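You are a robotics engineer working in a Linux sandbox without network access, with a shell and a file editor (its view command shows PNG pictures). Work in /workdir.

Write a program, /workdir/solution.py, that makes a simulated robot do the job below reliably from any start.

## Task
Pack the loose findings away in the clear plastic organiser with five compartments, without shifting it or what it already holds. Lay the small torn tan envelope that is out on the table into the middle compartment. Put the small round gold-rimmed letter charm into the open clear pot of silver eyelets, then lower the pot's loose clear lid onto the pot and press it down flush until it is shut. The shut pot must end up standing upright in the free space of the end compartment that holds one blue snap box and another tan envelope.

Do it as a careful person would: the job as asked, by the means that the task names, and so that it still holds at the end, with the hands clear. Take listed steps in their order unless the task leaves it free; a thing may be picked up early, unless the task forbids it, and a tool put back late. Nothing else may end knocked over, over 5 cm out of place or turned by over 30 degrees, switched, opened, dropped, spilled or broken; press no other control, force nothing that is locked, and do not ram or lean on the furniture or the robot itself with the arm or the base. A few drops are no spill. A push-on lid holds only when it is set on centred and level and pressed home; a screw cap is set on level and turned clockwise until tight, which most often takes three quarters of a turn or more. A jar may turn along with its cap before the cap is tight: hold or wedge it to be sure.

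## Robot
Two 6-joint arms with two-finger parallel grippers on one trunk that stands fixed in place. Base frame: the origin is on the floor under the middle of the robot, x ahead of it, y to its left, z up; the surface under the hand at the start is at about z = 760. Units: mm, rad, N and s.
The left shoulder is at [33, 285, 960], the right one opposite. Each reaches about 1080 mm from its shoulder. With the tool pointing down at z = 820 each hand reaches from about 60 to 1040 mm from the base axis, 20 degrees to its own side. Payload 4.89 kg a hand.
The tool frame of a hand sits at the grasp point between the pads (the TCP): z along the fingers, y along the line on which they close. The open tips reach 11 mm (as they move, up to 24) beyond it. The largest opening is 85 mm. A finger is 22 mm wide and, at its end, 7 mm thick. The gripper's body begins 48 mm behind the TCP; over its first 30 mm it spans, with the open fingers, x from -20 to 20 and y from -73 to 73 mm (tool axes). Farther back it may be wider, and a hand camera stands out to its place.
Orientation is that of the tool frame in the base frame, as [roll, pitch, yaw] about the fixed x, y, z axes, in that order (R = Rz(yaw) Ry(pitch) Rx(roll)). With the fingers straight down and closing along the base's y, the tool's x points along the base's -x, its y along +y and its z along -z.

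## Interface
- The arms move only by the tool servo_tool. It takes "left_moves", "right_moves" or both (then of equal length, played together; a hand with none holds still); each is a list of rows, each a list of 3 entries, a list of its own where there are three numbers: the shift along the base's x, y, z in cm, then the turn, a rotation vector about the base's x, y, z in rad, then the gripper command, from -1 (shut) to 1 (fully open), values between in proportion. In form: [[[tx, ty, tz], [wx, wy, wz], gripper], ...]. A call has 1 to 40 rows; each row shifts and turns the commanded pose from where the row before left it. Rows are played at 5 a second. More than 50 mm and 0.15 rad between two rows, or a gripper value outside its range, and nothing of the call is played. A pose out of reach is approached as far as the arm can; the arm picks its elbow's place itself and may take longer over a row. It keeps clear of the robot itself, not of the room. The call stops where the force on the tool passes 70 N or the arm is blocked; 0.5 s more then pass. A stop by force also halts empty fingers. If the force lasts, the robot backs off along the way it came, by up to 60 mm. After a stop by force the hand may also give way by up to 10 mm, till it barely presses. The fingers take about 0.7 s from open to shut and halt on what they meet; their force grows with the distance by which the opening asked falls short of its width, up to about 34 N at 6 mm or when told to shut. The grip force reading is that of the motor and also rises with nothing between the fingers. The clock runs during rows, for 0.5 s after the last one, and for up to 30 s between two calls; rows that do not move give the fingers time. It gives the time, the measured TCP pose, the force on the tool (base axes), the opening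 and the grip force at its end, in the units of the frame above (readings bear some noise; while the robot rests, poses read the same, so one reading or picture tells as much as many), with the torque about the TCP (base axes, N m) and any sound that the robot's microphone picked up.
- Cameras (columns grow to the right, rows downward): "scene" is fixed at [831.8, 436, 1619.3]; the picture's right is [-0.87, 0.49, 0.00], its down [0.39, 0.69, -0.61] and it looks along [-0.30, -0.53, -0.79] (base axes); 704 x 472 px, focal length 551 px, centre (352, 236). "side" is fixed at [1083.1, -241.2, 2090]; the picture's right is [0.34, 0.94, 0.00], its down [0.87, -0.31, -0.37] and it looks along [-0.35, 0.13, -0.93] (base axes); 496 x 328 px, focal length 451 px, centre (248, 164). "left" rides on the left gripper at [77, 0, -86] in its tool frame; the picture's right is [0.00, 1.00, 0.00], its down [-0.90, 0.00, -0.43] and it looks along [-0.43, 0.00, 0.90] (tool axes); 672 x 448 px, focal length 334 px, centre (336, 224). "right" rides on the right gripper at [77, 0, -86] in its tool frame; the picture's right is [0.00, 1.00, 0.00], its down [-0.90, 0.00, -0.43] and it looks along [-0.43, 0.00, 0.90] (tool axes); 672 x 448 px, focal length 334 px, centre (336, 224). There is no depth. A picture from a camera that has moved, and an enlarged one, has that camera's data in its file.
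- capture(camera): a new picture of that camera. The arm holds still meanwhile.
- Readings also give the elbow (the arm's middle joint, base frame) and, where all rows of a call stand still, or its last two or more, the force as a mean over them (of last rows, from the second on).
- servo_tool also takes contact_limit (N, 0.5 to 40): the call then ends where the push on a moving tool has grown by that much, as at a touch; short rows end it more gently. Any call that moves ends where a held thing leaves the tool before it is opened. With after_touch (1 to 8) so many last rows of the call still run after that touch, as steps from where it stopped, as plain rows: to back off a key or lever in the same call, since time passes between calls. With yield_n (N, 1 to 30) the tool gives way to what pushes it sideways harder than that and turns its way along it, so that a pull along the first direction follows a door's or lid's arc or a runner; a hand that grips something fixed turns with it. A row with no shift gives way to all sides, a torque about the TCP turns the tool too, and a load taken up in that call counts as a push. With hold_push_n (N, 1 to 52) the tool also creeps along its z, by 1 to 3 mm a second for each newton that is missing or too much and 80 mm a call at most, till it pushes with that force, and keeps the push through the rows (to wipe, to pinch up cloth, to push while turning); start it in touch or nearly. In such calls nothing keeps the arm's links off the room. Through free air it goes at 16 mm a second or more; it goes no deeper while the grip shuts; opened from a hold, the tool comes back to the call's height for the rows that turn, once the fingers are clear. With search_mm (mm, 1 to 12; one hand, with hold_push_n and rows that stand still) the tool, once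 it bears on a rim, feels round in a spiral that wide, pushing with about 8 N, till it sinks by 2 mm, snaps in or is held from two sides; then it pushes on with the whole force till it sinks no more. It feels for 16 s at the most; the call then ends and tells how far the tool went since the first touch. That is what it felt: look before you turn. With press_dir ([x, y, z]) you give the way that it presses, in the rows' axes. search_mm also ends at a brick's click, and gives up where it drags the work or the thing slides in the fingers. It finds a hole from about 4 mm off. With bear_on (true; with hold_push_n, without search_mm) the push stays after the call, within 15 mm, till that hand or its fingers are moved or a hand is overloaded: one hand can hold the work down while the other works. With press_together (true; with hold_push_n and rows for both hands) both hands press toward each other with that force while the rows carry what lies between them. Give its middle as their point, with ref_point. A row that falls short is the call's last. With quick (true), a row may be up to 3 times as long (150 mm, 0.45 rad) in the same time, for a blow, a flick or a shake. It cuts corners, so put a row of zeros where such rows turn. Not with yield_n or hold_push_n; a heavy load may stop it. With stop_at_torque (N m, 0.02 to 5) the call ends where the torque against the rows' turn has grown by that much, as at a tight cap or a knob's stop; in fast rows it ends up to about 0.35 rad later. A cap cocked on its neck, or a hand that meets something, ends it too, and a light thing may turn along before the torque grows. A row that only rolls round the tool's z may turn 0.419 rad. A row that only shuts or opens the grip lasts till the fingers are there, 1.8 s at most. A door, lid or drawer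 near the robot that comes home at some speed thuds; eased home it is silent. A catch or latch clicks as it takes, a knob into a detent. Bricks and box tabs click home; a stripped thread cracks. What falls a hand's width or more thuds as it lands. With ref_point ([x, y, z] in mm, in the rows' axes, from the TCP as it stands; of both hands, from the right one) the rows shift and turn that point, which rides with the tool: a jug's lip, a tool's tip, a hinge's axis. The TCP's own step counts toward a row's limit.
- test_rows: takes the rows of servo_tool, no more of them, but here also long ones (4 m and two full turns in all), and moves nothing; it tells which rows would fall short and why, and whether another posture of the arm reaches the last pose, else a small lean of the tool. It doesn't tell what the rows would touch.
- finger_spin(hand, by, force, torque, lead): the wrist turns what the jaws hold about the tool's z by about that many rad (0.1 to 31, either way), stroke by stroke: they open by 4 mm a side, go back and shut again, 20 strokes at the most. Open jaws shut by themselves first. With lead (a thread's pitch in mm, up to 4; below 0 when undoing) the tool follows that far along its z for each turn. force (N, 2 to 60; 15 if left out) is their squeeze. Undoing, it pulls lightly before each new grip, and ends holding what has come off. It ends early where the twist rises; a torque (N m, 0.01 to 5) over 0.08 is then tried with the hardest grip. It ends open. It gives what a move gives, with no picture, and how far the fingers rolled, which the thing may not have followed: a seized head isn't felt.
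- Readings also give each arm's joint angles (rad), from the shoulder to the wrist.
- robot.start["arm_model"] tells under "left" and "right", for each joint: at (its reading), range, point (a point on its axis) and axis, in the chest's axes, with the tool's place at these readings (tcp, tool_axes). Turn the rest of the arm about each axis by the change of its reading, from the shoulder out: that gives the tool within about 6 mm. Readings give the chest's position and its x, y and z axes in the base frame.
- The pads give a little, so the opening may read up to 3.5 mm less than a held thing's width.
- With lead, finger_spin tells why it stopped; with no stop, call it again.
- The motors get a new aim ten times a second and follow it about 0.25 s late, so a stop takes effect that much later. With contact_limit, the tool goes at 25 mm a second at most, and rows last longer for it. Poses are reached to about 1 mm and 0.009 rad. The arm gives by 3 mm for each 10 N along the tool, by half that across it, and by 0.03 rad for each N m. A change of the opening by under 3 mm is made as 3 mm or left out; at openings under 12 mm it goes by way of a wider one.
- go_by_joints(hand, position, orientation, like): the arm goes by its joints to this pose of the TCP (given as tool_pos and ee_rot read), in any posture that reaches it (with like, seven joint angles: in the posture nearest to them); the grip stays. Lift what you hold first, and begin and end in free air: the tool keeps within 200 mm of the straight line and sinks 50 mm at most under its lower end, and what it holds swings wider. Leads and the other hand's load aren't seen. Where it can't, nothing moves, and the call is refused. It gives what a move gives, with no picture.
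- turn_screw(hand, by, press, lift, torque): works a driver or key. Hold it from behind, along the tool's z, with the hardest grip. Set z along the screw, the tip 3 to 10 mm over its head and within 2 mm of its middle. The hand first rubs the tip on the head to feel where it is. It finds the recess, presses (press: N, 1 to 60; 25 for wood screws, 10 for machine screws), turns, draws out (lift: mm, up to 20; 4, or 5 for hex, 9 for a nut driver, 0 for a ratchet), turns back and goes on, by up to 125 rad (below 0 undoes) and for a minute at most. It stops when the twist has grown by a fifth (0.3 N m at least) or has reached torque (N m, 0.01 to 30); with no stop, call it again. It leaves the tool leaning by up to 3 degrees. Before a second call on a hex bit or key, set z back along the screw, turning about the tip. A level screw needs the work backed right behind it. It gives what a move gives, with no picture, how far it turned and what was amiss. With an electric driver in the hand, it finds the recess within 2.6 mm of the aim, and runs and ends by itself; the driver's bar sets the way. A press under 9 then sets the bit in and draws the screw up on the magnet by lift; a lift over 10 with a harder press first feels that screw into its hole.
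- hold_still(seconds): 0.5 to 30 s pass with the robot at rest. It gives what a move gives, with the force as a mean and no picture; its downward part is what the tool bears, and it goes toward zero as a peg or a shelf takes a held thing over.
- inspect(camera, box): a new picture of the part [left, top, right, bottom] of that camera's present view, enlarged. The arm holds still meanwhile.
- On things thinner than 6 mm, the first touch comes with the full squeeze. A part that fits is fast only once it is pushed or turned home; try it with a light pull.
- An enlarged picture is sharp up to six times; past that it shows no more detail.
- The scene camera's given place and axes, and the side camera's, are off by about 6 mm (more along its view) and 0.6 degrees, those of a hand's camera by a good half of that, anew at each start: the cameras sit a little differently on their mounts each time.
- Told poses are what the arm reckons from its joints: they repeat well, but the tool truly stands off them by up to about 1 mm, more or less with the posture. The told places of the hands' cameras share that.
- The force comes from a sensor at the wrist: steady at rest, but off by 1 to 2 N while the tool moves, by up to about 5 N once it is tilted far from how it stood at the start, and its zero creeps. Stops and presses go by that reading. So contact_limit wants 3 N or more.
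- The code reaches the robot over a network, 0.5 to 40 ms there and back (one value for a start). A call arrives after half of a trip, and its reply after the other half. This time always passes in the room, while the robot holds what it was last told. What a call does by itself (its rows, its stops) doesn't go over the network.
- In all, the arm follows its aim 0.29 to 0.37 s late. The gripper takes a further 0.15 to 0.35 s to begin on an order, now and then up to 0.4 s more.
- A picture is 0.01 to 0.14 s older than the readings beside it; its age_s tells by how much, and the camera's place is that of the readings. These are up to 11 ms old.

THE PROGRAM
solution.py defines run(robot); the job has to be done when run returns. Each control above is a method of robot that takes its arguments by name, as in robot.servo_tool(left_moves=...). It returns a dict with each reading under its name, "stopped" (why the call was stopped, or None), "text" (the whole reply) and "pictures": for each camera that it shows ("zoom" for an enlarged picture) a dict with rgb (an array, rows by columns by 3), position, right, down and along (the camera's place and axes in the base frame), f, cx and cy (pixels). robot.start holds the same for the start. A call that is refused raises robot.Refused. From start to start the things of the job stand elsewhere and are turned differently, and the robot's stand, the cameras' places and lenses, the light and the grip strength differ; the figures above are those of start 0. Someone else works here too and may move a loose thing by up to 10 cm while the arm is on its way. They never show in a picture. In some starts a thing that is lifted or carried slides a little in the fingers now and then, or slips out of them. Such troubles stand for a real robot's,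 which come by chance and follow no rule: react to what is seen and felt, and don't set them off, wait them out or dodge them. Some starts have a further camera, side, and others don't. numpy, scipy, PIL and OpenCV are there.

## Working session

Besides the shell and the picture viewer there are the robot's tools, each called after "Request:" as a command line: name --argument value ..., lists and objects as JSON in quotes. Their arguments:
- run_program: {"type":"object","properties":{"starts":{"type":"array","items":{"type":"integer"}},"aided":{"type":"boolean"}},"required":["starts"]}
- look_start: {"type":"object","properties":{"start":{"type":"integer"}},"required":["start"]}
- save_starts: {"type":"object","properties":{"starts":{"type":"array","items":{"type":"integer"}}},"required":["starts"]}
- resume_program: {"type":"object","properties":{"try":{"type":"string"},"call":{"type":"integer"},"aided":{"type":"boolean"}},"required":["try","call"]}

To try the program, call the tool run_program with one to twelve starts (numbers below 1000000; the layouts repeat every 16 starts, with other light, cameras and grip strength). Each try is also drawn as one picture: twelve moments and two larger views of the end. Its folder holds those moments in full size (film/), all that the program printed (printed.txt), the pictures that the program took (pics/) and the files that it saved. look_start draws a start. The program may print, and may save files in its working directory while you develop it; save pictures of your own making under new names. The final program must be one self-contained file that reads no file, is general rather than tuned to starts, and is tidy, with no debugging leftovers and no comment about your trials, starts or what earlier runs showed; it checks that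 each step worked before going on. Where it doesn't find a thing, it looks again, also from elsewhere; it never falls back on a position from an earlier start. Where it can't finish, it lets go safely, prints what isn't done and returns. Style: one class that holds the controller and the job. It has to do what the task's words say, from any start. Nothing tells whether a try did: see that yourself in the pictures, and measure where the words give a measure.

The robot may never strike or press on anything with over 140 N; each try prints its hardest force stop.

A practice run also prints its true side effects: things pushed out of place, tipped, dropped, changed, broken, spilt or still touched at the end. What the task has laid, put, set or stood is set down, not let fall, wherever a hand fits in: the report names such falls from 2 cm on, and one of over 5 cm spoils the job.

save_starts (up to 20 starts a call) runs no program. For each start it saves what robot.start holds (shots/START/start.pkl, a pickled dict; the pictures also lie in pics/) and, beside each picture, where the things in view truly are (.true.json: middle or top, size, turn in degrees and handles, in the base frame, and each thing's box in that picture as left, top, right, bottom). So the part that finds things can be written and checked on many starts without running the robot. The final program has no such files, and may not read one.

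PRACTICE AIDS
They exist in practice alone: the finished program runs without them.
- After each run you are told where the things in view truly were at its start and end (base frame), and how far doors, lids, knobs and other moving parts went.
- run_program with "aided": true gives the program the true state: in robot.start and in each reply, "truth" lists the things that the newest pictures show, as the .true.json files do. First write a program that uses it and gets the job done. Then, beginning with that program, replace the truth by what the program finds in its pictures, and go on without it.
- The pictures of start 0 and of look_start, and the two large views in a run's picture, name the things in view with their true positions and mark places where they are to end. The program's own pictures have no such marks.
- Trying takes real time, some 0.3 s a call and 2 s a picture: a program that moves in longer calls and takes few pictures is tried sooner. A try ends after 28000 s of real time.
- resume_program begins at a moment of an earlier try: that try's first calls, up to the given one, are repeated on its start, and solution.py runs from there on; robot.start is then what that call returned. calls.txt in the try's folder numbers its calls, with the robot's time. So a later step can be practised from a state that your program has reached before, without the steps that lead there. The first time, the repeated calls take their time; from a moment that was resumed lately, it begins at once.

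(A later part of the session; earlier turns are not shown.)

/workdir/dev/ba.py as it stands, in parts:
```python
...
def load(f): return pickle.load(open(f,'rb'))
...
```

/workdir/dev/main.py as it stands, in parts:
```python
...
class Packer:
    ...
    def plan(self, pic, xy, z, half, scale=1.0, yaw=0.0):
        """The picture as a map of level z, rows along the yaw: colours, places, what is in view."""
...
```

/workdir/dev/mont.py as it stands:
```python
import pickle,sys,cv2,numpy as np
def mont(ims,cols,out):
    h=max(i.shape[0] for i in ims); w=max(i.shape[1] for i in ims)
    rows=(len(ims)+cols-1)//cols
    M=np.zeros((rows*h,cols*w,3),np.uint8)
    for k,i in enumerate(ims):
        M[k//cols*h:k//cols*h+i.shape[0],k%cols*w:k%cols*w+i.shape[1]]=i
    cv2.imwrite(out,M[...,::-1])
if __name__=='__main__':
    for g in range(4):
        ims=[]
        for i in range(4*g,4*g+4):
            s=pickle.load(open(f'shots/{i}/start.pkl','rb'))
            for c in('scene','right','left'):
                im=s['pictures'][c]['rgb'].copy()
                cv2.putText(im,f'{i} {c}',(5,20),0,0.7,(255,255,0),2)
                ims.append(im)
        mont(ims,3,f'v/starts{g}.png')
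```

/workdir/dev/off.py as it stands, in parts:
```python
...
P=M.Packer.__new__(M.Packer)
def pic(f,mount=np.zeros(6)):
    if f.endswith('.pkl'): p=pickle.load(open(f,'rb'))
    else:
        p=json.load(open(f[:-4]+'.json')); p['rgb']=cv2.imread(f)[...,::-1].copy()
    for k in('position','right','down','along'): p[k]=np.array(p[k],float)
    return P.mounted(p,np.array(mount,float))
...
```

```bash
cd /workdir && sed -n 310,605p dev/main.py
```

```text
    @staticmethod
    def warmth(colours):
        return (colours[..., 0] - colours[..., 2]) / (colours[..., 0] + colours[..., 2])

    def tan(self, colours):
        red, green, _ = np.moveaxis(colours, -1, 0)
        return np.clip((self.warmth(colours) - 0.12) / 0.15, 0, 1) * (green > 0.5 * red)

    @staticmethod
    def sectors(values, inner, outer, count=8):
        """For every pixel, the means over the sectors of a ring round it."""
        y, x = np.mgrid[-int(outer):int(outer) + 1, -int(outer):int(outer) + 1]
        ring = (np.hypot(x, y) >= inner) & (np.hypot(x, y) <= outer)
        part = ((np.arctan2(y, x) / (2 * math.pi) + 0.5) * count).astype(int) % count
        kernels = [(ring & (part == k)).astype(np.float32) for k in range(count)]
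        return np.stack([cv2.filter2D(values.astype(np.float32), -1, k / k.sum()) for k in kernels])

    def likeness(self, kind, colours):
        """How much the surroundings of each pixel of a map (1 px a mm) look like the thing."""
        sectors = self.sectors
        if kind == 'envelope':            # a tan patch of its size with little tan round it
            tan = self.tan(colours)
            around = np.sort(sectors(tan, 31, 36), axis=0)
            return sectors(tan, 0, 15).min(0) - around[3] - 0.5 * around.mean(0)
        if kind == 'charm':               # a closed golden ring
            warm = np.clip(self.warmth(colours), 0, 0.3)
            ring = np.sort(sectors(warm, 6.5, 9.5) - sectors(warm, 12.5, 16), axis=0)[1]
            return 5 * ring - sectors(warm, 0, 3, 1)[0]
        grey = np.log(colours.mean(-1))
        rough = np.minimum(abs(grey - cv2.GaussianBlur(grey, (0, 0), 2)), 0.15)
        if kind == 'lid':                 # a pale ring with the bare table inside
            beside = np.maximum(sectors(grey, 9, 16), sectors(grey, 27, 31))
            ring = np.sort(sectors(grey, 19.5, 24) - beside, axis=0)[1]
            return 10 * (ring - sectors(rough, 0, 14, 1)[0])
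        tint = np.maximum(np.ptp(colours, axis=-1) / colours.max(-1) - 0.12, 0)
        glitter = np.sort(sectors(rough, 12, 17), axis=0)[:3].mean(0)   # a colourless, glittering disc
        return (15 * (glitter - np.sort(sectors(rough, 27, 33), axis=0)[4])
                - 3 * np.sort(sectors(tint, 0, 18), axis=0)[3])

    def best_spot(self, pic, kind, xy, z, within):
        """Middle and score of what looks most like the thing near xy."""
        colours, grid, _ = self.plan(pic, xy, z, within + 37)
        score = np.where(np.linalg.norm(grid - xy[:2], axis=-1) <= within, self.likeness(kind, colours), -1)
        top = np.unravel_index(np.argmax(score), score.shape)
        weight = np.maximum(score - score[top] + max(0.5 * score[top], 0.01), 0)
        weight *= np.linalg.norm(grid - grid[top], axis=-1) < 22
        return np.tensordot(weight, grid, 2) / weight.sum(), score[top]

    def fit_envelope(self, pic, xy, z):
        """The envelope's place, its heading from flap to body, its face (-1: overturned); the score."""
        colours, grid, _ = self.plan(pic, xy, z, 56, 2)
        tan, found = self.tan(colours).astype(np.float32), []
        for heading, face in itertools.product(np.radians(np.arange(-180, 180, 2)), (1, -1)):
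            outline = (ENVELOPE_OUTLINE * [1, face] @ self.spin(heading).T)[:, ::-1] * 2 + 80
            inside = cv2.fillPoly(np.zeros((161, 161), np.uint8), [np.int32(outline * 16)], 1, shift=4)
            band = cv2.dilate(inside, cv2.getStructuringElement(cv2.MORPH_ELLIPSE, (21, 21))) - inside
            score = cv2.matchTemplate(tan, np.float32(inside / inside.sum() - band / band.sum()), cv2.TM_CCORR)
            row, column = np.unravel_index(np.argmax(score), score.shape)
            found.append((score[row, column], *grid[row + 80, column + 80], heading, face))
        score, *place = max(found)
        return np.array(place), score

    def line_picture(self, pic, point, blur):
        per_mm = pic['f'] / np.linalg.norm(point[:3] - pic['origin'])
        return cv2.GaussianBlur(np.log(pic['rgb'].astype(np.float32).mean(-1) + 4), (0, 0), blur * per_mm)

    def line_scores(self, pic, grey, points, poses):
        """How much brighter points of a part are than their two sides; a pose is x, y, z and two slopes."""
        poses = np.atleast_2d(poses)
        tilts = Rotation.from_rotvec(np.c_[poses[:, 4], -poses[:, 3], np.zeros(len(poses))]).as_matrix()
        pixels = self.project(pic, points[:, None] @ tilts.transpose(0, 2, 1) + poses[:, None, :3])
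        inner, middle, outer = ndimage.map_coordinates(grey, [pixels[..., 1], pixels[..., 0]],
                                                       order=1, mode='nearest')
        return np.tanh((middle - (inner + outer) / 2) / 0.15).mean(-1)

    @staticmethod
    def ring_points(rings, count=120):
        angle = np.linspace(0, 2 * math.pi, count, endpoint=False)
        way = np.c_[np.cos(angle), np.sin(angle), np.zeros(count)]
        return np.array([np.vstack([way * (r + side) + [0, 0, z] for r, z in rings]) for side in (-0.9, 0, 0.9)])

    def fit_rings(self, pic, rings, guess, within, free):
        """Pose and score of a clear round part; the first `free` entries of the pose are fitted."""
        soft, sharp = (self.line_picture(pic, guess, blur) for blur in (0.35, 0.2))
        few, many = self.ring_points(rings, 24), self.ring_points(rings)
        steps = np.arange(-within, within + 0.01, 0.7)
        ahead = self.spin(self.yaw())[:, 0]
        heights, slopes = ((1, -2, -5), np.arange(-0.3, 0.31, 0.05)) if free == 5 else ((0,), (0,))
        trials = np.r_[guess[:3], 0, 0] + [(x, y, z, *ahead * slope)
                                           for x, y, z, slope in itertools.product(steps, steps, heights, slopes)]
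        unit, fits = np.diag([1, 1, 1, 0.04, 0.04])[:free], []
        simplex = np.vstack([np.zeros(free), 0.5 * np.eye(free)])
        for trial in trials[np.argsort(-self.line_scores(pic, soft, few, trials))[:8]]:
            fit = minimize(lambda v: -self.line_scores(pic, sharp, many, trial + v @ unit)[0], simplex[0],
                           method='Nelder-Mead', options=dict(initial_simplex=simplex, xatol=0.03, fatol=1e-3))
            fits.append((trial + fit.x @ unit, -fit.fun))
        return max(fits, key=lambda fit: fit[1])

    def tab_heading(self, pic, lid):
        outline = np.vstack([np.linspace(a, b, 10) for a, b in zip(TAB_OUTLINE, TAB_OUTLINE[1:])])
        grey = self.line_picture(pic, lid, 0.4)
        headings, scores = np.radians(np.arange(-180, 180, 2)), []
        for heading in headings:
            points = np.array([np.c_[outline @ self.spin(heading).T * grow, np.full(len(outline), -0.7)]
                               for grow in (0.95, 1, 1.05)])
            scores.append(self.line_scores(pic, grey, points, lid)[0])
        return headings[np.argmax(ndimage.gaussian_filter1d(np.array(scores), 1.5, mode='wrap'))]

    def recognise(self, pic, kind, xy):
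        """The exact place of the thing if the close picture shows it at xy, else None."""
        if kind == 'envelope':
            place, score = self.fit_envelope(pic, xy, TABLE + THINGS[kind].seen_at)
            return place if score > 0.7 else None
        if kind == 'charm':
            middle, score = self.best_spot(pic, kind, xy, TABLE + THINGS[kind].seen_at, 5)
            return np.r_[middle, 0] if score > 0.3 else None
        top, within = (TABLE + LID_HEIGHT, 5) if kind == 'lid' else (TABLE + SHUT_HEIGHT, 13)
        lid, score = self.fit_rings(pic, LID_RINGS, np.r_[xy[:2], top], within, 3)
        if score > 0.4:
            return np.r_[lid[:2], self.tab_heading(pic, lid)]
        if kind == 'pot':
            rim, score = self.fit_rings(pic, RIM_RING, np.r_[xy[:2], TABLE + POT_RIM], within, 2)
            if score > 0.45:
                return np.r_[rim[:2], math.nan]       # open: no tab to give it a heading
        return None

    # ------------------------------------------------------------------ the organiser

    def spot_organiser(self, pic, xy, half, headings):
        """Score and frame of the best match for the colours of the snap boxes and their neighbours."""
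        colours, grid, in_view = self.plan(pic, xy, BOX_TOP, half)
        red, green, blue = np.moveaxis(colours, -1, 0)
        classes = dict(navy=np.clip((-self.warmth(colours) - 0.06) / 0.12, 0, 1) * (red < 0.7),
                       red=np.clip((red / green - 1.1) / 0.2, 0, 1) * (green < 1.25 * blue),
                       tan=self.tan(colours) * (green > 1.2 * blue))
        classes['bare'] = np.clip(1 - sum(classes.values()), 0, 1)
        classes = {name: cv2.blur(np.float32(part * in_view), (3, 3))[::2, ::2] for name, part in classes.items()}
        offsets, found = np.stack(np.mgrid[-110:111:2, -110:111:2], -1), []
        for heading in headings:
            u, v = np.moveaxis(offsets @ self.spin(heading), -1, 0)
            total = 0
            for name, u0, u1, v0, v1 in PRINT:
                patch = np.float32((u >= u0) & (u <= u1) & (v >= v0) & (v <= v1))
                share = cv2.filter2D(classes[name], -1, patch / patch.sum(), borderType=cv2.BORDER_CONSTANT)
                total = total + np.log(np.maximum(share, 0) + 0.01) / len(PRINT)
            top = np.unravel_index(np.argmax(total), total.shape)
            found.append((math.exp(total[top]), *grid[::2, ::2][top], heading))
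        score, *frame = max(found)
        return score, np.array(frame)

    def fit_box(self, pic, frame):
        """The organiser's frame from the snap box's front edge and white line, or None."""
        scale = 8
        for within, turns in ((9, np.arange(-6, 7, 1.5)), (2, np.arange(-1.5, 1.6, 0.3))):
            found = []
            for heading in frame[2] + np.radians(turns):
                middle = frame[:2] + self.spin(heading) @ [20, -10]
                grey = self.plan(pic, middle, BOX_TOP, (34, 26), scale, heading)[0].mean(-1)
                grey /= np.percentile(grey, 95)
                across = np.median(grey[18 * scale:62 * scale], axis=0)
                ridge = -ndimage.gaussian_filter1d(across, 0.4 * scale, order=2) * scale ** 2
                v, line = self.peak(ridge[(36 - within) * scale:(36 + within) * scale])
                v = v / scale - within
                along = np.percentile(grey[:, int((10 + v) * scale):int((34 + v) * scale)], 25, axis=1)
                fall = -ndimage.gaussian_filter1d(along, 0.3 * scale, order=1) * scale
                u, edge = self.peak(fall[(14 - within) * scale:(14 + within) * scale])
                found.append((line * edge, *(frame[:2] + self.spin(heading) @ [u / scale - within, v]), heading))
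            index, _ = self.peak(np.array(found)[:, 0])
            strength, *frame = (np.interp(index, np.arange(len(found)), column) for column in zip(*found))
            frame = np.array(frame)
        return frame if strength > 0.4 else None

    def calibrate(self):
        """Measures how the camera sits on the hand at work, and the organiser's frame with it."""
        side, heading, views = SIDE[self.hand], self.frame[2], []
        self.jaws(85)
        for x, y, height, yaw in ((-10, 0, 200, 0), (5, 0, 90, 0), (-20, 0, 110, 1.3), (-20, 0, 190, 1.3),
                                  (-20, 0, 190, -1.3), (-20, 0, 110, -1.3), (-10, 45 * side, 130, 0),
                                  (-25, -8, 90, 0)):
            self.travel(self.from_organiser([x, y]), TABLE + height, float(np.clip(heading + yaw, -MAX_YAW, MAX_YAW)))
            middle = self.from_organiser([20, -10])
            pic = self.picture(middle, BOX_TOP, 48 if views else 110)
            if not views:
                self.frame = self.spot_organiser(pic, middle, 110, heading + np.radians(np.arange(-15, 16, 3)))[1]
            frame = self.fit_box(pic, self.frame)
            if frame is not None:
                self.frame = frame if not views else self.frame
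                line = [frame[:2], frame[:2] + self.spin(frame[2]) @ [50, 0]]
                views.append((pic, self.project(pic, np.c_[line, [BOX_TOP] * 2])))
        if len(views) < 6:
            raise RuntimeError('the snap box in the end compartment is not to be made out')

        def misses(values):
            out = []
            for pic, pixels in views:
                near, far = self.on_level(self.mounted(pic, values[:6]), pixels, BOX_TOP)
                out += [*(near - values[6:8]), 0.5 * ((far - near) @ self.spin(values[8]))[1]]
            return np.r_[np.array(out) / 0.15, values[:3] / 5, values[3:6] / 0.008]

        units = [1, 1, 1, 0.003, 0.003, 0.003, 1, 1, 0.003]
        fit = least_squares(misses, np.r_[np.zeros(6), self.frame], loss='soft_l1', f_scale=2, x_scale=units)
        if np.median(abs(fit.fun)) > 2.5:
            raise RuntimeError('the views of the snap box disagree')
        self.mount[self.hand] = fit.x[:6]
        self.frame = self.frames[self.hand] = fit.x[6:]

    def measure_gap(self):
        """The middle of the free space between the front wall and the snap box."""
        heading = self.frame[2]
        pic = self.look_down(self.from_organiser([0, END_BAY]), BOX_TOP, 62, heading, 28, WALL_TOP + 18)
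        frame = self.fit_box(pic, self.frame)
        if frame is None:
            raise RuntimeError('the snap box in the end compartment is not to be made out')
        self.frame = self.frames[self.hand] = frame
        spot = self.from_organiser([FRONT_WALL, END_BAY])
        pic = self.look_down(spot, WALL_TOP, 30, heading, 28, WALL_TOP + 18)
        along = np.median(self.plan(pic, spot, WALL_TOP, (5, 14), 10, heading)[0].mean(-1), axis=1)
        index, _ = self.peak(ndimage.gaussian_filter1d(along, 2, order=1)[35:])
        wall = FRONT_WALL + index / 10 - 1.5
        if -wall < LID_RADIUS + POT_RADIUS:
            raise RuntimeError('the free space in the end compartment is too short for the pot')
        return self.from_organiser([(wall + LID_RADIUS - POT_RADIUS + POT_TILT * SHUT_HEIGHT) / 2, END_BAY])

    # ------------------------------------------------------------------ searching

    def scan(self, xy):
        """Looks over the table from high up; gives the pictures with the areas that they map."""
        self.travel(xy, HIGH, 0)
        middles = [self.xy() + [35, 180 * side] for side in (-1, 1)]
        return [(self.picture(middle, TABLE, np.array([170, 185])), middle, (170, 215)) for middle in middles]

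    def candidates(self, views, kind):
        """Places outside the organiser that look like the thing, the likeliest first."""
        found = []
        for pic, middle, half in views:
            colours, grid, in_view = self.plan(pic, middle, TABLE + THINGS[kind].seen_at, half)
            score = self.likeness(kind, colours)
            good = (score == ndimage.maximum_filter(score, 25)) & (score > THINGS[kind].likeness)
            good &= ndimage.minimum_filter(in_view, 25, mode='constant') & (self.room(grid) > 8)
            found += [(value, *xy) for value, xy in zip(score[good], grid[good])]
        spots = []
        for _, *xy in sorted(found, reverse=True):
            near = min(np.linalg.norm(xy - shoulder) for shoulder in self.shoulder.values()) < REACH + 40
            if near and all(np.linalg.norm(xy - spot) > 25 for spot in spots):
                spots.append(np.array(xy))
        return spots[:3]

    def survey(self, offset=(0, 0)):
        """Looks over the whole table with both hands, for the organiser and the loose things."""
        views = []
        for hand in ('right', 'left'):
            self.use(hand)
            for x in (465, 735):
                views += self.scan([x + offset[0], (170 + offset[1]) * SIDE[hand]])
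        if not self.frames:
            score, frame = max((self.spot_organiser(*view, np.radians(np.arange(-180, 180, 10))) for view in views),
                               key=lambda match: match[0])
            if score < 0.15:
                raise RuntimeError('the organiser is nowhere to be seen')
            self.frame = frame
        self.hints = {kind: self.candidates(views, kind) for kind in THINGS}

    def examine(self, kind, xy, tips):
        """Looks round xy from this height; gives the thing's exact place and the picture, or None."""
        z = TABLE + THINGS[kind].seen_at
        for within in (50, 25, 25):
            yaw = 0.0
            if self.load:         # keep the load beside the organiser, not over it
                yaws = sorted(np.arange(-MAX_YAW, MAX_YAW + 0.01, 0.25), key=abs)
                yaw = max(yaws, key=lambda yaw: min(self.room(self.lookout(xy, yaw)), 46))
            middle, score = self.best_spot(self.look_down(xy, z, within + 30, yaw, tips=tips), kind, xy, z, within)
            if score < THINGS[kind].likeness or self.room(middle) < 5:
                return None
            if np.linalg.norm(middle - xy[:2]) < 12:
                pic = self.picture(middle, z, 48)
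                place = self.recognise(pic, kind, middle)
                return None if place is None else (place, pic)
            xy = middle
        return None

    def guesses(self, kind):
        """Where to look for a thing, and from how high: at its last place, round that, all over."""
        if kind in self.places:
            last = self.places[kind][:2]
            around = [last + self.spin(angle) @ [80, 0] for angle in np.arange(6) * math.pi / 3]
            low = CARRY + self.load.hang if self.load else CLEAR
            yield from ((spot, low) for spot in [last, *around] if spot is last or self.room(spot) > 0)
        else:
            yield from ((spot, HIGH) for spot in self.hints[kind])
        if not self.load:
            for offset in ((0, 0), (-50, 110)):
                self.survey(offset)
                yield from ((spot, HIGH) for spot in self.hints[kind])

    def locate(self, kind, usual, *then):
        """Finds a thing, with a hand that also reaches the spots where it is to go."""
```

View /workdir/start0/pics/000_scene.png

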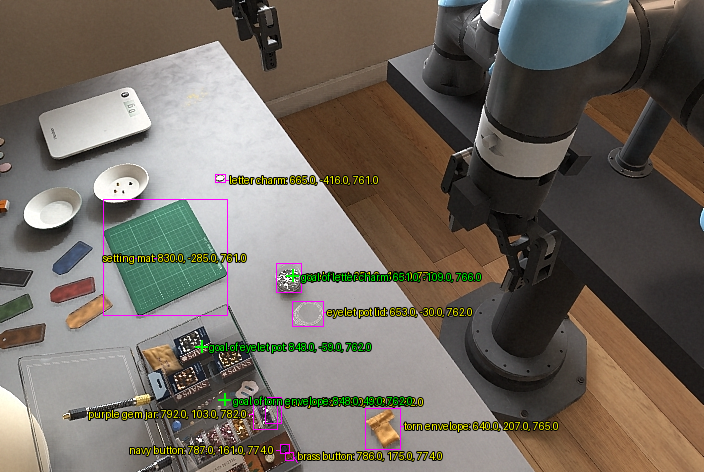

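```bash
cd /workdir && for r in 019_start0 019_start1 019_start2 020_start2 021_start2 023_start1 023_start2 024_start2 024_start3 024_start4 025_start3 025_start4 025_start5 025_start6 025_start7 026_start3 026_start4 026_start5 026_start6; do echo "== $r"; grep -E "TEXT.*(left the|slid)|pick|release" runs/$r/log.txt 2>/dev/null | grep -v "met something" | cut -c1-150 | head -14; done
```

```text
== 019_start0
84s pick RAISED RuntimeError('the fingers missed the envelope')
107s pick envelope [647.65 268.06 1.43] -0.14 -> None
125s release 6 -> None
185s pick charm [665.39 -415.49 0.000] -0.00 -> None
196s release 4 -> None
216s pick lid [650.54 -30.18 0.035] 0.03 -> None
233s release -> None
271s pick pot [654.29 -109.74 0.000] 0.00 -> None
284s release 6 -> None
== 019_start1
84s pick envelope [489.59 112.35 1.75] 0.17 -> None
99s release 6 -> None
162s pick RAISED RuntimeError('the fingers missed the charm')
186s pick charm [453.46 -439.88 0.000] -0.00 -> None
198s release 4 -> None
220s pick lid [600.33 19.34 0.035] 0.03 -> None
239s release -> None
274s pick pot [672.25 -41.09 0.000] 0.00 -> None
301s release 6 -> None
== 019_start2
86s pick envelope [483.32 38.25 1.29] -0.28 -> None
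88s TEXT [562.50 44.10] 797.06 stopped in row 8 (left hand): the held thing left the tool; the commanded pose is now the measured one
109s TEXT [531.60 42.20] 795.86 stopped in row 5 (left hand): the held thing left the tool; the commanded pose is now the measured one
109s pick RAISED RuntimeError('the envelope slipped out of the fingers')
128s pick envelope [532.36 41.05 0.91] -0.66 -> None
139s TEXT [735.30 46.20] 792.76 stopped in row 10 (left hand): the held thing left the tool; the commanded pose is now the measured one
199s pick charm [436.62 -173.98 0.000] 0.40 -> None
208s release 4 -> None
229s pick lid [549.37 -29.16 0.035] 0.03 -> None
248s release -> None
286s pick pot [418.04 -222.18 0.000] 0.00 -> None
307s release 6 -> None
== 020_start2
== 021_start2
== 023_start1
== 023_start2
== 024_start2
84s pick envelope [483.37 38.12] -0.28 -> None
89s TEXT [656.30 48.40] 819.66 stopped in row 4 (left hand): the held thing left the tool; the commanded pose is now the measured one
116s pick envelope [602.43 42.77] -1.36 -> None
126s release 6 -> None
194s pick charm [436.80 -173.97 0.000] 0.40 -> None
200s release 4 -> None
225s pick lid [549.27 -28.93 0.035] 0.03 -> None
238s release -> None
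259s pick pot [418.12 -222.33 0.000] 0.00 -> None
272s release 6 -> None
== 024_start3
83s pick envelope [684.40 342.51] -0.56 -> None
97s release 6 -> None
214s pick charm [590.34 -232.05 0.000] -0.00 -> None
221s release 4 -> None
246s pick RAISED RuntimeError('the fingers missed the lid')
268s pick RAISED RuntimeError('the fingers missed the lid')
290s pick RAISED RuntimeError('the fingers missed the lid')
312s pick RAISED RuntimeError('the fingers missed the lid')
334s pick RAISED RuntimeError('the fingers missed the lid')
352s pick RAISED RuntimeError('the fingers missed the lid')
374s pick RAISED RuntimeError('the fingers missed the lid')
391s pick RAISED RuntimeError('the fingers missed the lid')
414s pick RAISED RuntimeError('the fingers missed the lid')
436s pick RAISED RuntimeError('the fingers missed the lid')
== 024_start4
84s pick envelope [543.26 198.54] 0.52 -> None
96s release 6 -> None
171s pick charm [610.44 -115.81 0.000] -0.00 -> None
178s release 4 -> None
203s pick lid [549.83 19.87 0.035] 0.03 -> None
218s release -> None
252s pick pot [537.78 -336.35 0.035] 0.03 -> None
282s release -> None
300s pick pot [537.22 -335.84 0.035] 0.03 -> None
329s release -> None
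348s pick pot [537.56 -335.38 0.035] 0.03 -> None
366s release 6 -> None
== 025_start3
== 025_start4
== 025_start5
== 025_start6
== 025_start7
== 026_start3
84s pick RAISED RuntimeError('the fingers missed the envelope')
107s pick envelope [637.73 393.65] -0.66 -> None
109s TEXT [657.20 244.30] 797.27 stopped in row 6 (left hand): the held thing left the tool; the commanded pose is now the measured one
132s pick envelope [661.63 298.81] -0.98 -> None
143s release 6 -> None
263s pick charm [590.42 -231.47 0.000] -0.00 -> None
270s release 4 -> None
294s pick lid [600.05 70.25 0.035] 0.03 -> None
307s release -> None
343s pick pot [501.57 41.72 0.035] 0.03 -> None
357s release 6 -> None
== 026_start4
85s pick envelope [543.46 198.19] 0.52 -> None
91s TEXT [732.00 100.70] 816.26 stopped in row 9 (left hand): the held thing left the tool; the commanded pose is now the measured one
169s pick charm [609.73 -116.08 0.000] -0.00 -> None
176s release 4 -> None
201s pick lid [549.21 19.58 0.035] 0.03 -> None
203s TEXT [541.40 -174.70] 797.60 stopped in row 7 (right hand): the held thing left the tool; the commanded pose is now the measured one
225s pick lid [536.81 -117.59 3.07] -0.07 -> None
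244s release -> None
261s pick lid [535.74 -117.56 -3.07] 0.07 -> None
280s release -> None
297s pick lid [536.25 -117.36 -3.04] 0.10 -> None
308s release -> None
325s pick lid [535.02 -117.70 -3.07] 0.07 -> None
344s release -> None
== 026_start5
147s pick envelope [509.08 -14.92] 0.66 -> None
149s TEXT [669.90 49.00] 797.10 stopped in row 10 (left hand): the held thing left the tool; the commanded pose is now the measured one
333s pick charm [482.94 -156.77 0.000] -0.00 -> None
340s release 4 -> None
366s pick lid [599.95 -31.46 0.035] 0.03 -> None
380s release -> None
400s pick pot [659.29 -311.75 0.000] 0.00 -> None
415s release 6 -> None
== 026_start6
143s pick RAISED RuntimeError('the fingers missed the envelope')
167s pick envelope [466.24 46.24] 0.80 -> None
178s release 6 -> None
216s pick charm [539.00 -158.48 0.000] -0.00 -> None
222s release 4 -> None
246s pick lid [599.25 -30.41 0.035] 0.03 -> None
259s release -> None
291s pick pot [511.26 -215.57 0.21] 0.21 -> None
306s release -> None
322s pick pot [510.98 -215.19 0.21] 0.21 -> None
338s release -> None
355s pick pot [510.90 -214.97 0.21] 0.21 -> None
370s release -> None
387s pick pot [511.25 -215.10 0.21] 0.21 -> None
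```

```bash
cd /workdir && cat dev/x1.py; cat dev/off.py; cat runs/027_start2/log.txt | tail -40 | cut -c1-160
```

```text
def run(robot):
    p=Packer(robot); p.frame=np.array([900.,0,0]); out=open('log.txt','w')
    def T(name,cam='scene'):
        for cam in [cam,p.hand]:
            for t in p.robot.capture(camera=cam)['truth']:
                if t['name']==name: return t
    p.use('right')
    for step in (30,8,30,8,30,15):
        p.load=None; p.move(tips=max(p.tips(),850)); t=T('eyelet pot'); c=np.array(t['centre'][:2]); log=[]
        p.jaws(58); p.move(c,830,0); p.move(c,764,step=10); z=p.tips(); p.jaws(41); p.load=POT_TOP; t0=p.state['clock']
        try:
            p.move(tips=802,step=13)
            for k in range(7):
                t=T('eyelet pot','right'); d=np.array(t['centre'])-np.r_[p.xy(),p.tips()]; log.append(f"({d[0]:.0f} {d[2]:.0f} t{t['tilt']})")
                if k<6: p.move(c+np.array([0,-120])*(1-k%2),step=step)
            p.move(tips=z,step=5,contact_limit=3); r='ok'
        except RuntimeError as e: r='SLIP'
        print(step,r,round(p.state['clock']-t0),p.state['right_finger_force'],*log,file=out,flush=True)
        p.load=None; p.jaws(58)
    p.move(tips=850)
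import sys,json,cv2,numpy as np,importlib.util,pickle,math
spec=importlib.util.spec_from_file_location('m','/workdir/dev/main.py'); M=importlib.util.module_from_spec(spec); spec.loader.exec_module(M)
P=M.Packer.__new__(M.Packer)
def pic(f,mount=np.zeros(6)):
    if f.endswith('.pkl'): p=pickle.load(open(f,'rb'))
    else:
        p=json.load(open(f[:-4]+'.json')); p['rgb']=cv2.imread(f)[...,::-1].copy()
    for k in('position','right','down','along'): p[k]=np.array(p[k],float)
    return P.mounted(p,np.array(mount,float))
def draw(p,pts,im=None,col=(255,0,0),sc=1):
    if im is None: im=cv2.resize(p['rgb'],None,fx=sc,fy=sc,interpolation=cv2.INTER_CUBIC)
    for q in (P.project(p,np.asarray(pts).reshape(-1,3))+0.5)*sc-0.5: cv2.circle(im,(int(q[0]*16),int(q[1]*16)),12,col,-1,cv2.LINE_AA,4)
    return im
def save(im,f='/tmp/a.png'): cv2.imwrite(f,np.ascontiguousarray(im[...,::-1]))
30 ok 15 18.9 (-0 12 t1) (-0 12 t0) (-1 12 t0) (-1 12 t1) (-1 12 t0) (-0 12 t1) (-1 9 t0)
8 ok 28 18.7 (0 9 t0) (0 10 t0) (0 10 t0) (-0 10 t0) (-0 10 t0) (-0 9 t0) (-0 9 t0)
30 ok 16 19.0 (0 5 t1) (-0 5 t0) (-1 5 t0) (-1 5 t0) (-0 5 t0) (-0 0 t0) (0 -0 t0)
8 ok 28 19.6 (-1 11 t1) (-1 11 t1) (-1 12 t0) (-1 12 t0) (-1 12 t0) (-1 11 t1) (-0 11 t0)
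30 ok 15 19.2 (-1 12 t0) (-1 12 t0) (-1 12 t0) (-1 12 t0) (-1 12 t1) (-1 12 t1) (-1 12 t0)
15 ok 20 18.8 (0 5 t0) (-0 5 t0) (0 5 t0) (0 5 t0) (-0 5 t1) (0 4 t1) (0 5 t0)
```

```bash
cd /workdir && python3 -c "
import json
d=json.load(open('shots/0/pics/000_scene.true.json')) if 0 else None
import glob
f=glob.glob('shots/0/**/*scene*.true.json',recursive=True)[0]
d=json.load(open(f))
d=d if isinstance(d,list) else d.get('things',d)
for t in d:
    if any(k in t['name'] for k in('envelope','eyelet','charm')): print(t)
"; ls runs/026_start4 runs/026_start4/pics | head -80 | tr '\n' ' '; for r in 020_start2 021_start2 022_start1 023_start1 023_start2; do echo == $r; cat runs/$r/log.txt 2>/dev/null| cut -c1-200 | head -14; done
```

```text
{'name': 'torn envelope', 'centre': [640.0, 207.0, 765.0], 'size': [44.0, 47.0, 9.0], 'yaw': -179.0, 'tilt': 0, 'foot_top_z': [760.0, 769.0], 'box': [365, 408, 400, 449]}
{'name': 'letter charm', 'centre': [665.0, -416.0, 761.0], 'size': [19.0, 19.0, 3.0], 'yaw': 137.0, 'tilt': 0, 'foot_top_z': [760.0, 763.0], 'box': [215, 174, 225, 182]}
{'name': 'eyelet pot', 'centre': [651.0, -109.0, 773.0], 'size': [45.0, 45.0, 27.0], 'yaw': 40.0, 'tilt': 0, 'foot_top_z': [760.0, 787.0], 'box': [276, 263, 301, 292]}
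{'name': 'eyelet pot lid', 'centre': [653.0, -30.0, 762.0], 'size': [48.0, 54.0, 5.0], 'yaw': -90.0, 'tilt': 0, 'foot_top_z': [760.0, 765.0], 'box': [292, 301, 323, 326]}
runs/026_start4: calls.txt film film.png log.txt pics printed.txt solution.py  runs/026_start4/pics: 000_left.json 000_left.png 000_right.json 000_right.png 000_scene.json 000_scene.png 000_side.json 000_side.png 001_scene.json 001_scene.png 002_side.json 002_side.png 006_zoom.json 006_zoom.png 007_zoom.json 007_zoom.png 009_zoom.json 009_zoom.png 010_zoom.json 010_zoom.png 014_zoom.json 014_zoom.png 015_zoom.json 015_zoom.png 018_zoom.json 018_zoom.png 019_zoom.json 019_zoom.png 024_zoom.json 024_zoom.png 027_zoom.json 027_zoom.png 029_zoom.json 029_zoom.png 032_zoom.json 032_zoom.png 035_zoom.json 035_zoom.png 037_zoom.json 037_zoom.png 040_zoom.json 040_zoom.png 042_zoom.json 042_zoom.png 045_zoom.json 045_zoom.png 046_zoom.json 046_zoom.png 048_zoom.json 048_zoom.png 049_zoom.json 049_zoom.png 062_zoom.json 062_zoom.png 068_zoom.json 068_zoom.png 074_zoom.json 074_zoom.png 077_zoom.json 077_zoom.png 079_zoom.json 079_zoom.png 082_zoom.json 082_zoom.png 085_zoom.json 085_zoom.png 087_zoom.json 087_zoom.png 090_zoom.json 090_zoom.png == 020_start2
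== 021_start2
== 022_start1
== 023_start1
B ok 28 [(28.5, 18.1, 2.4), (-0.3, 3), (-1.1, 3), (-0.6, 3), (-0.9, 3), (-1.4, 4), (-1.0, 3)]
B ok 28 [(28.8, 19.7, 0.8), (-0.4, 0), (-0.6, 0), (-0.7, 1), (-1.0, 0), (-0.3, 0), (-0.9, 0)]
C ok 28 [(42.3, 18.0, -0.1), (-0.5, 0), (-0.7, 0), (-0.8, 0), (-0.5, 0), (0.1, 0), (-0.5, 0)]
C ok 29 [(42.0, 16.1, 2.3), (-0.2, 3), (-0.2, 3), (-0.4, 3), (-1.1, 3), (-0.1, 3), (-0.4, 3)]
A SLIP 15 [(45.9, 16.0, 3.0), (-0.1, 0), (-0.0, 0), (-0.7, 0), (-0.2, 0)]
A ok 29 [(45.9, 16.6, 0.7), (-0.4, 0), (-0.7, 0), (-0.8, 0), (-0.3, 1), (-0.6, 0), (-0.4, 0)]
== 023_start2
B SLIP 2 [(29.1, 8.9, 0.3), (-0.7, 1)]
B SLIP 4 [(29.1, 9.0, 0.2), (-0.6, 0)]
C ok 29 [(42.9, 8.7, 1.2), (-1.0, 1), (-7.6, 7), (-8.0, 7), (-7.5, 8), (-7.5, 8), (-7.5, 8)]
C SLIP 13 [(41.7, 6.2, 2.5), (-0.5, 1), (-0.7, 1), (-0.8, 1)]
A SLIP 13 [(45.9, 9.3, 0.5), (-0.4, 0), (-0.3, 0), (-1.5, 1)]
A SLIP 2 [(45.9, 9.0, -0.1), (-0.2, 0)]
```

```bash
cd /workdir && cat dev/show.py; python3 dev/show.py /tmp/a.png 2 1 runs/026_start4/pics/048_zoom.png runs/026_start4/pics/049_zoom.png runs/026_start4/pics/062_zoom.png runs/026_start4/pics/068_zoom.png; sed -n 1,3p runs/026_start4/calls.txt; cat runs/026_start4/printed.txt | head -20
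```

```text
import sys,pickle,cv2,numpy as np
sys.path.insert(0,'dev')
from mont import mont
# usage: show.py out cols scale files...
out,cols,sc=sys.argv[1],int(sys.argv[2]),float(sys.argv[3])
ims=[]
for f in sys.argv[4:]:
    im=pickle.load(open(f,'rb'))['rgb'] if f.endswith('.pkl') else cv2.imread(f)[...,::-1]
    im=cv2.resize(np.ascontiguousarray(im),None,fx=sc,fy=sc,interpolation=cv2.INTER_AREA if sc<1 else cv2.INTER_CUBIC)
    cv2.putText(im,'/'.join(f.split('/')[-3:])[-34:].replace('pics/',''),(3,12),0,0.4,(255,255,0),1)
    ims.append(im)
mont(ims,cols,out)
1 0.1 s capture
2 0.1 s capture
3 3.0 s servo_tool
lay the envelope into the middle compartment: the envelope slipped out of the fingers
shut the pot: the lid slipped out of the fingers
shut the pot: the lid does not go onto the pot
shut the pot: the lid does not go onto the pot
shut the pot: the lid is not to be made out in the fingers
shut the pot: the lid does not go onto the pot
shut the pot: the lid does not go onto the pot
shut the pot: the lid does not go onto the pot
shut the pot: the lid does not go onto the pot
shut the pot: the lid does not go onto the pot
shut the pot: the lid does not go onto the pot
shut the pot: the lid slipped out of the fingers
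shut the pot: the lid does not go onto the pot
Not done: shut the pot; stand the pot in the end compartment
```

View /tmp/a.png

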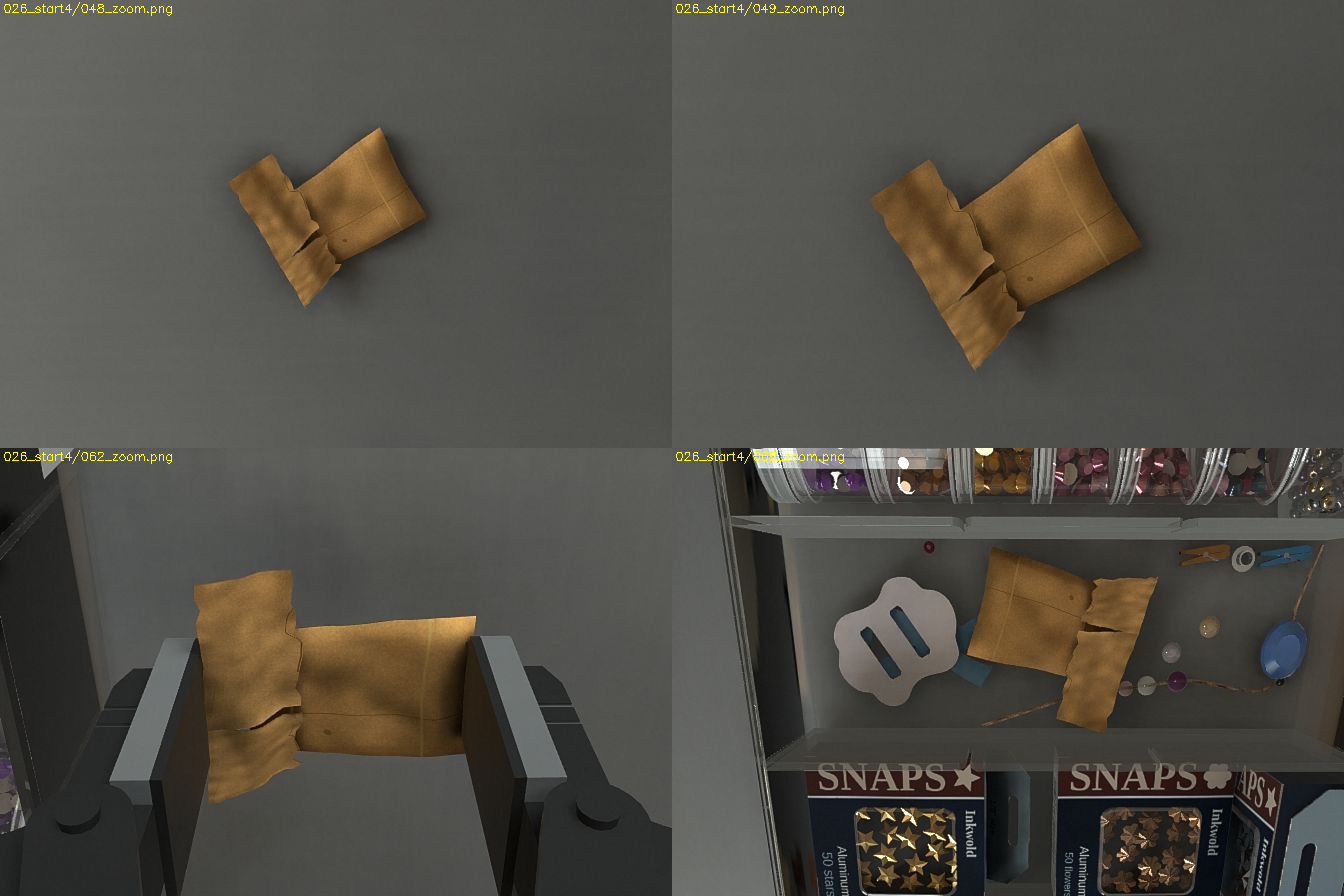

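```bash
cd /workdir
cat > /tmp/t.py <<'E'
import sys,glob; sys.path.insert(0,'/workdir/dev')
from off import *
from mont import mont
ims=[]
for run in ('024_start2','026_start3','026_start4','026_start5','026_start6','019_start1'):
    fs=sorted(glob.glob(f'/workdir/runs/{run}/pics/*_zoom.png'))[:8]
    can=np.zeros((700,1200,3),np.uint8)
    mids=[(x+35,170*s+180*k) for s in(-1,1) for x in(465,735) for k in(-1,1)]
    B=np.zeros((700,1200),bool)
    for f,m in zip(fs,mids):
        p=pic(f); c,g,v=P.plan(p,np.array(m,float),760,(170,215))
        grey=np.log(c.mean(-1)); b=(abs(grey-cv2.GaussianBlur(grey,(0,0),2))>0.07)|(np.ptp(c,axis=-1)>0.2)
        i=np.clip((g[...,0]-300).round().astype(int),0,699); j=np.clip((g[...,1]+600).round().astype(int),0,1199)
        can[i[v],j[v]]=np.clip(c[v]*130,0,255); B[i[v&b],j[v&b]]=True
    can[B]=(255,0,0); ims.append(cv2.resize(can[::-1,::-1],None,fx=.6,fy=.6,interpolation=cv2.INTER_AREA))
mont(ims,2,'/tmp/a.png')
E
python3 /tmp/t.py
```

```text
(no output)
```

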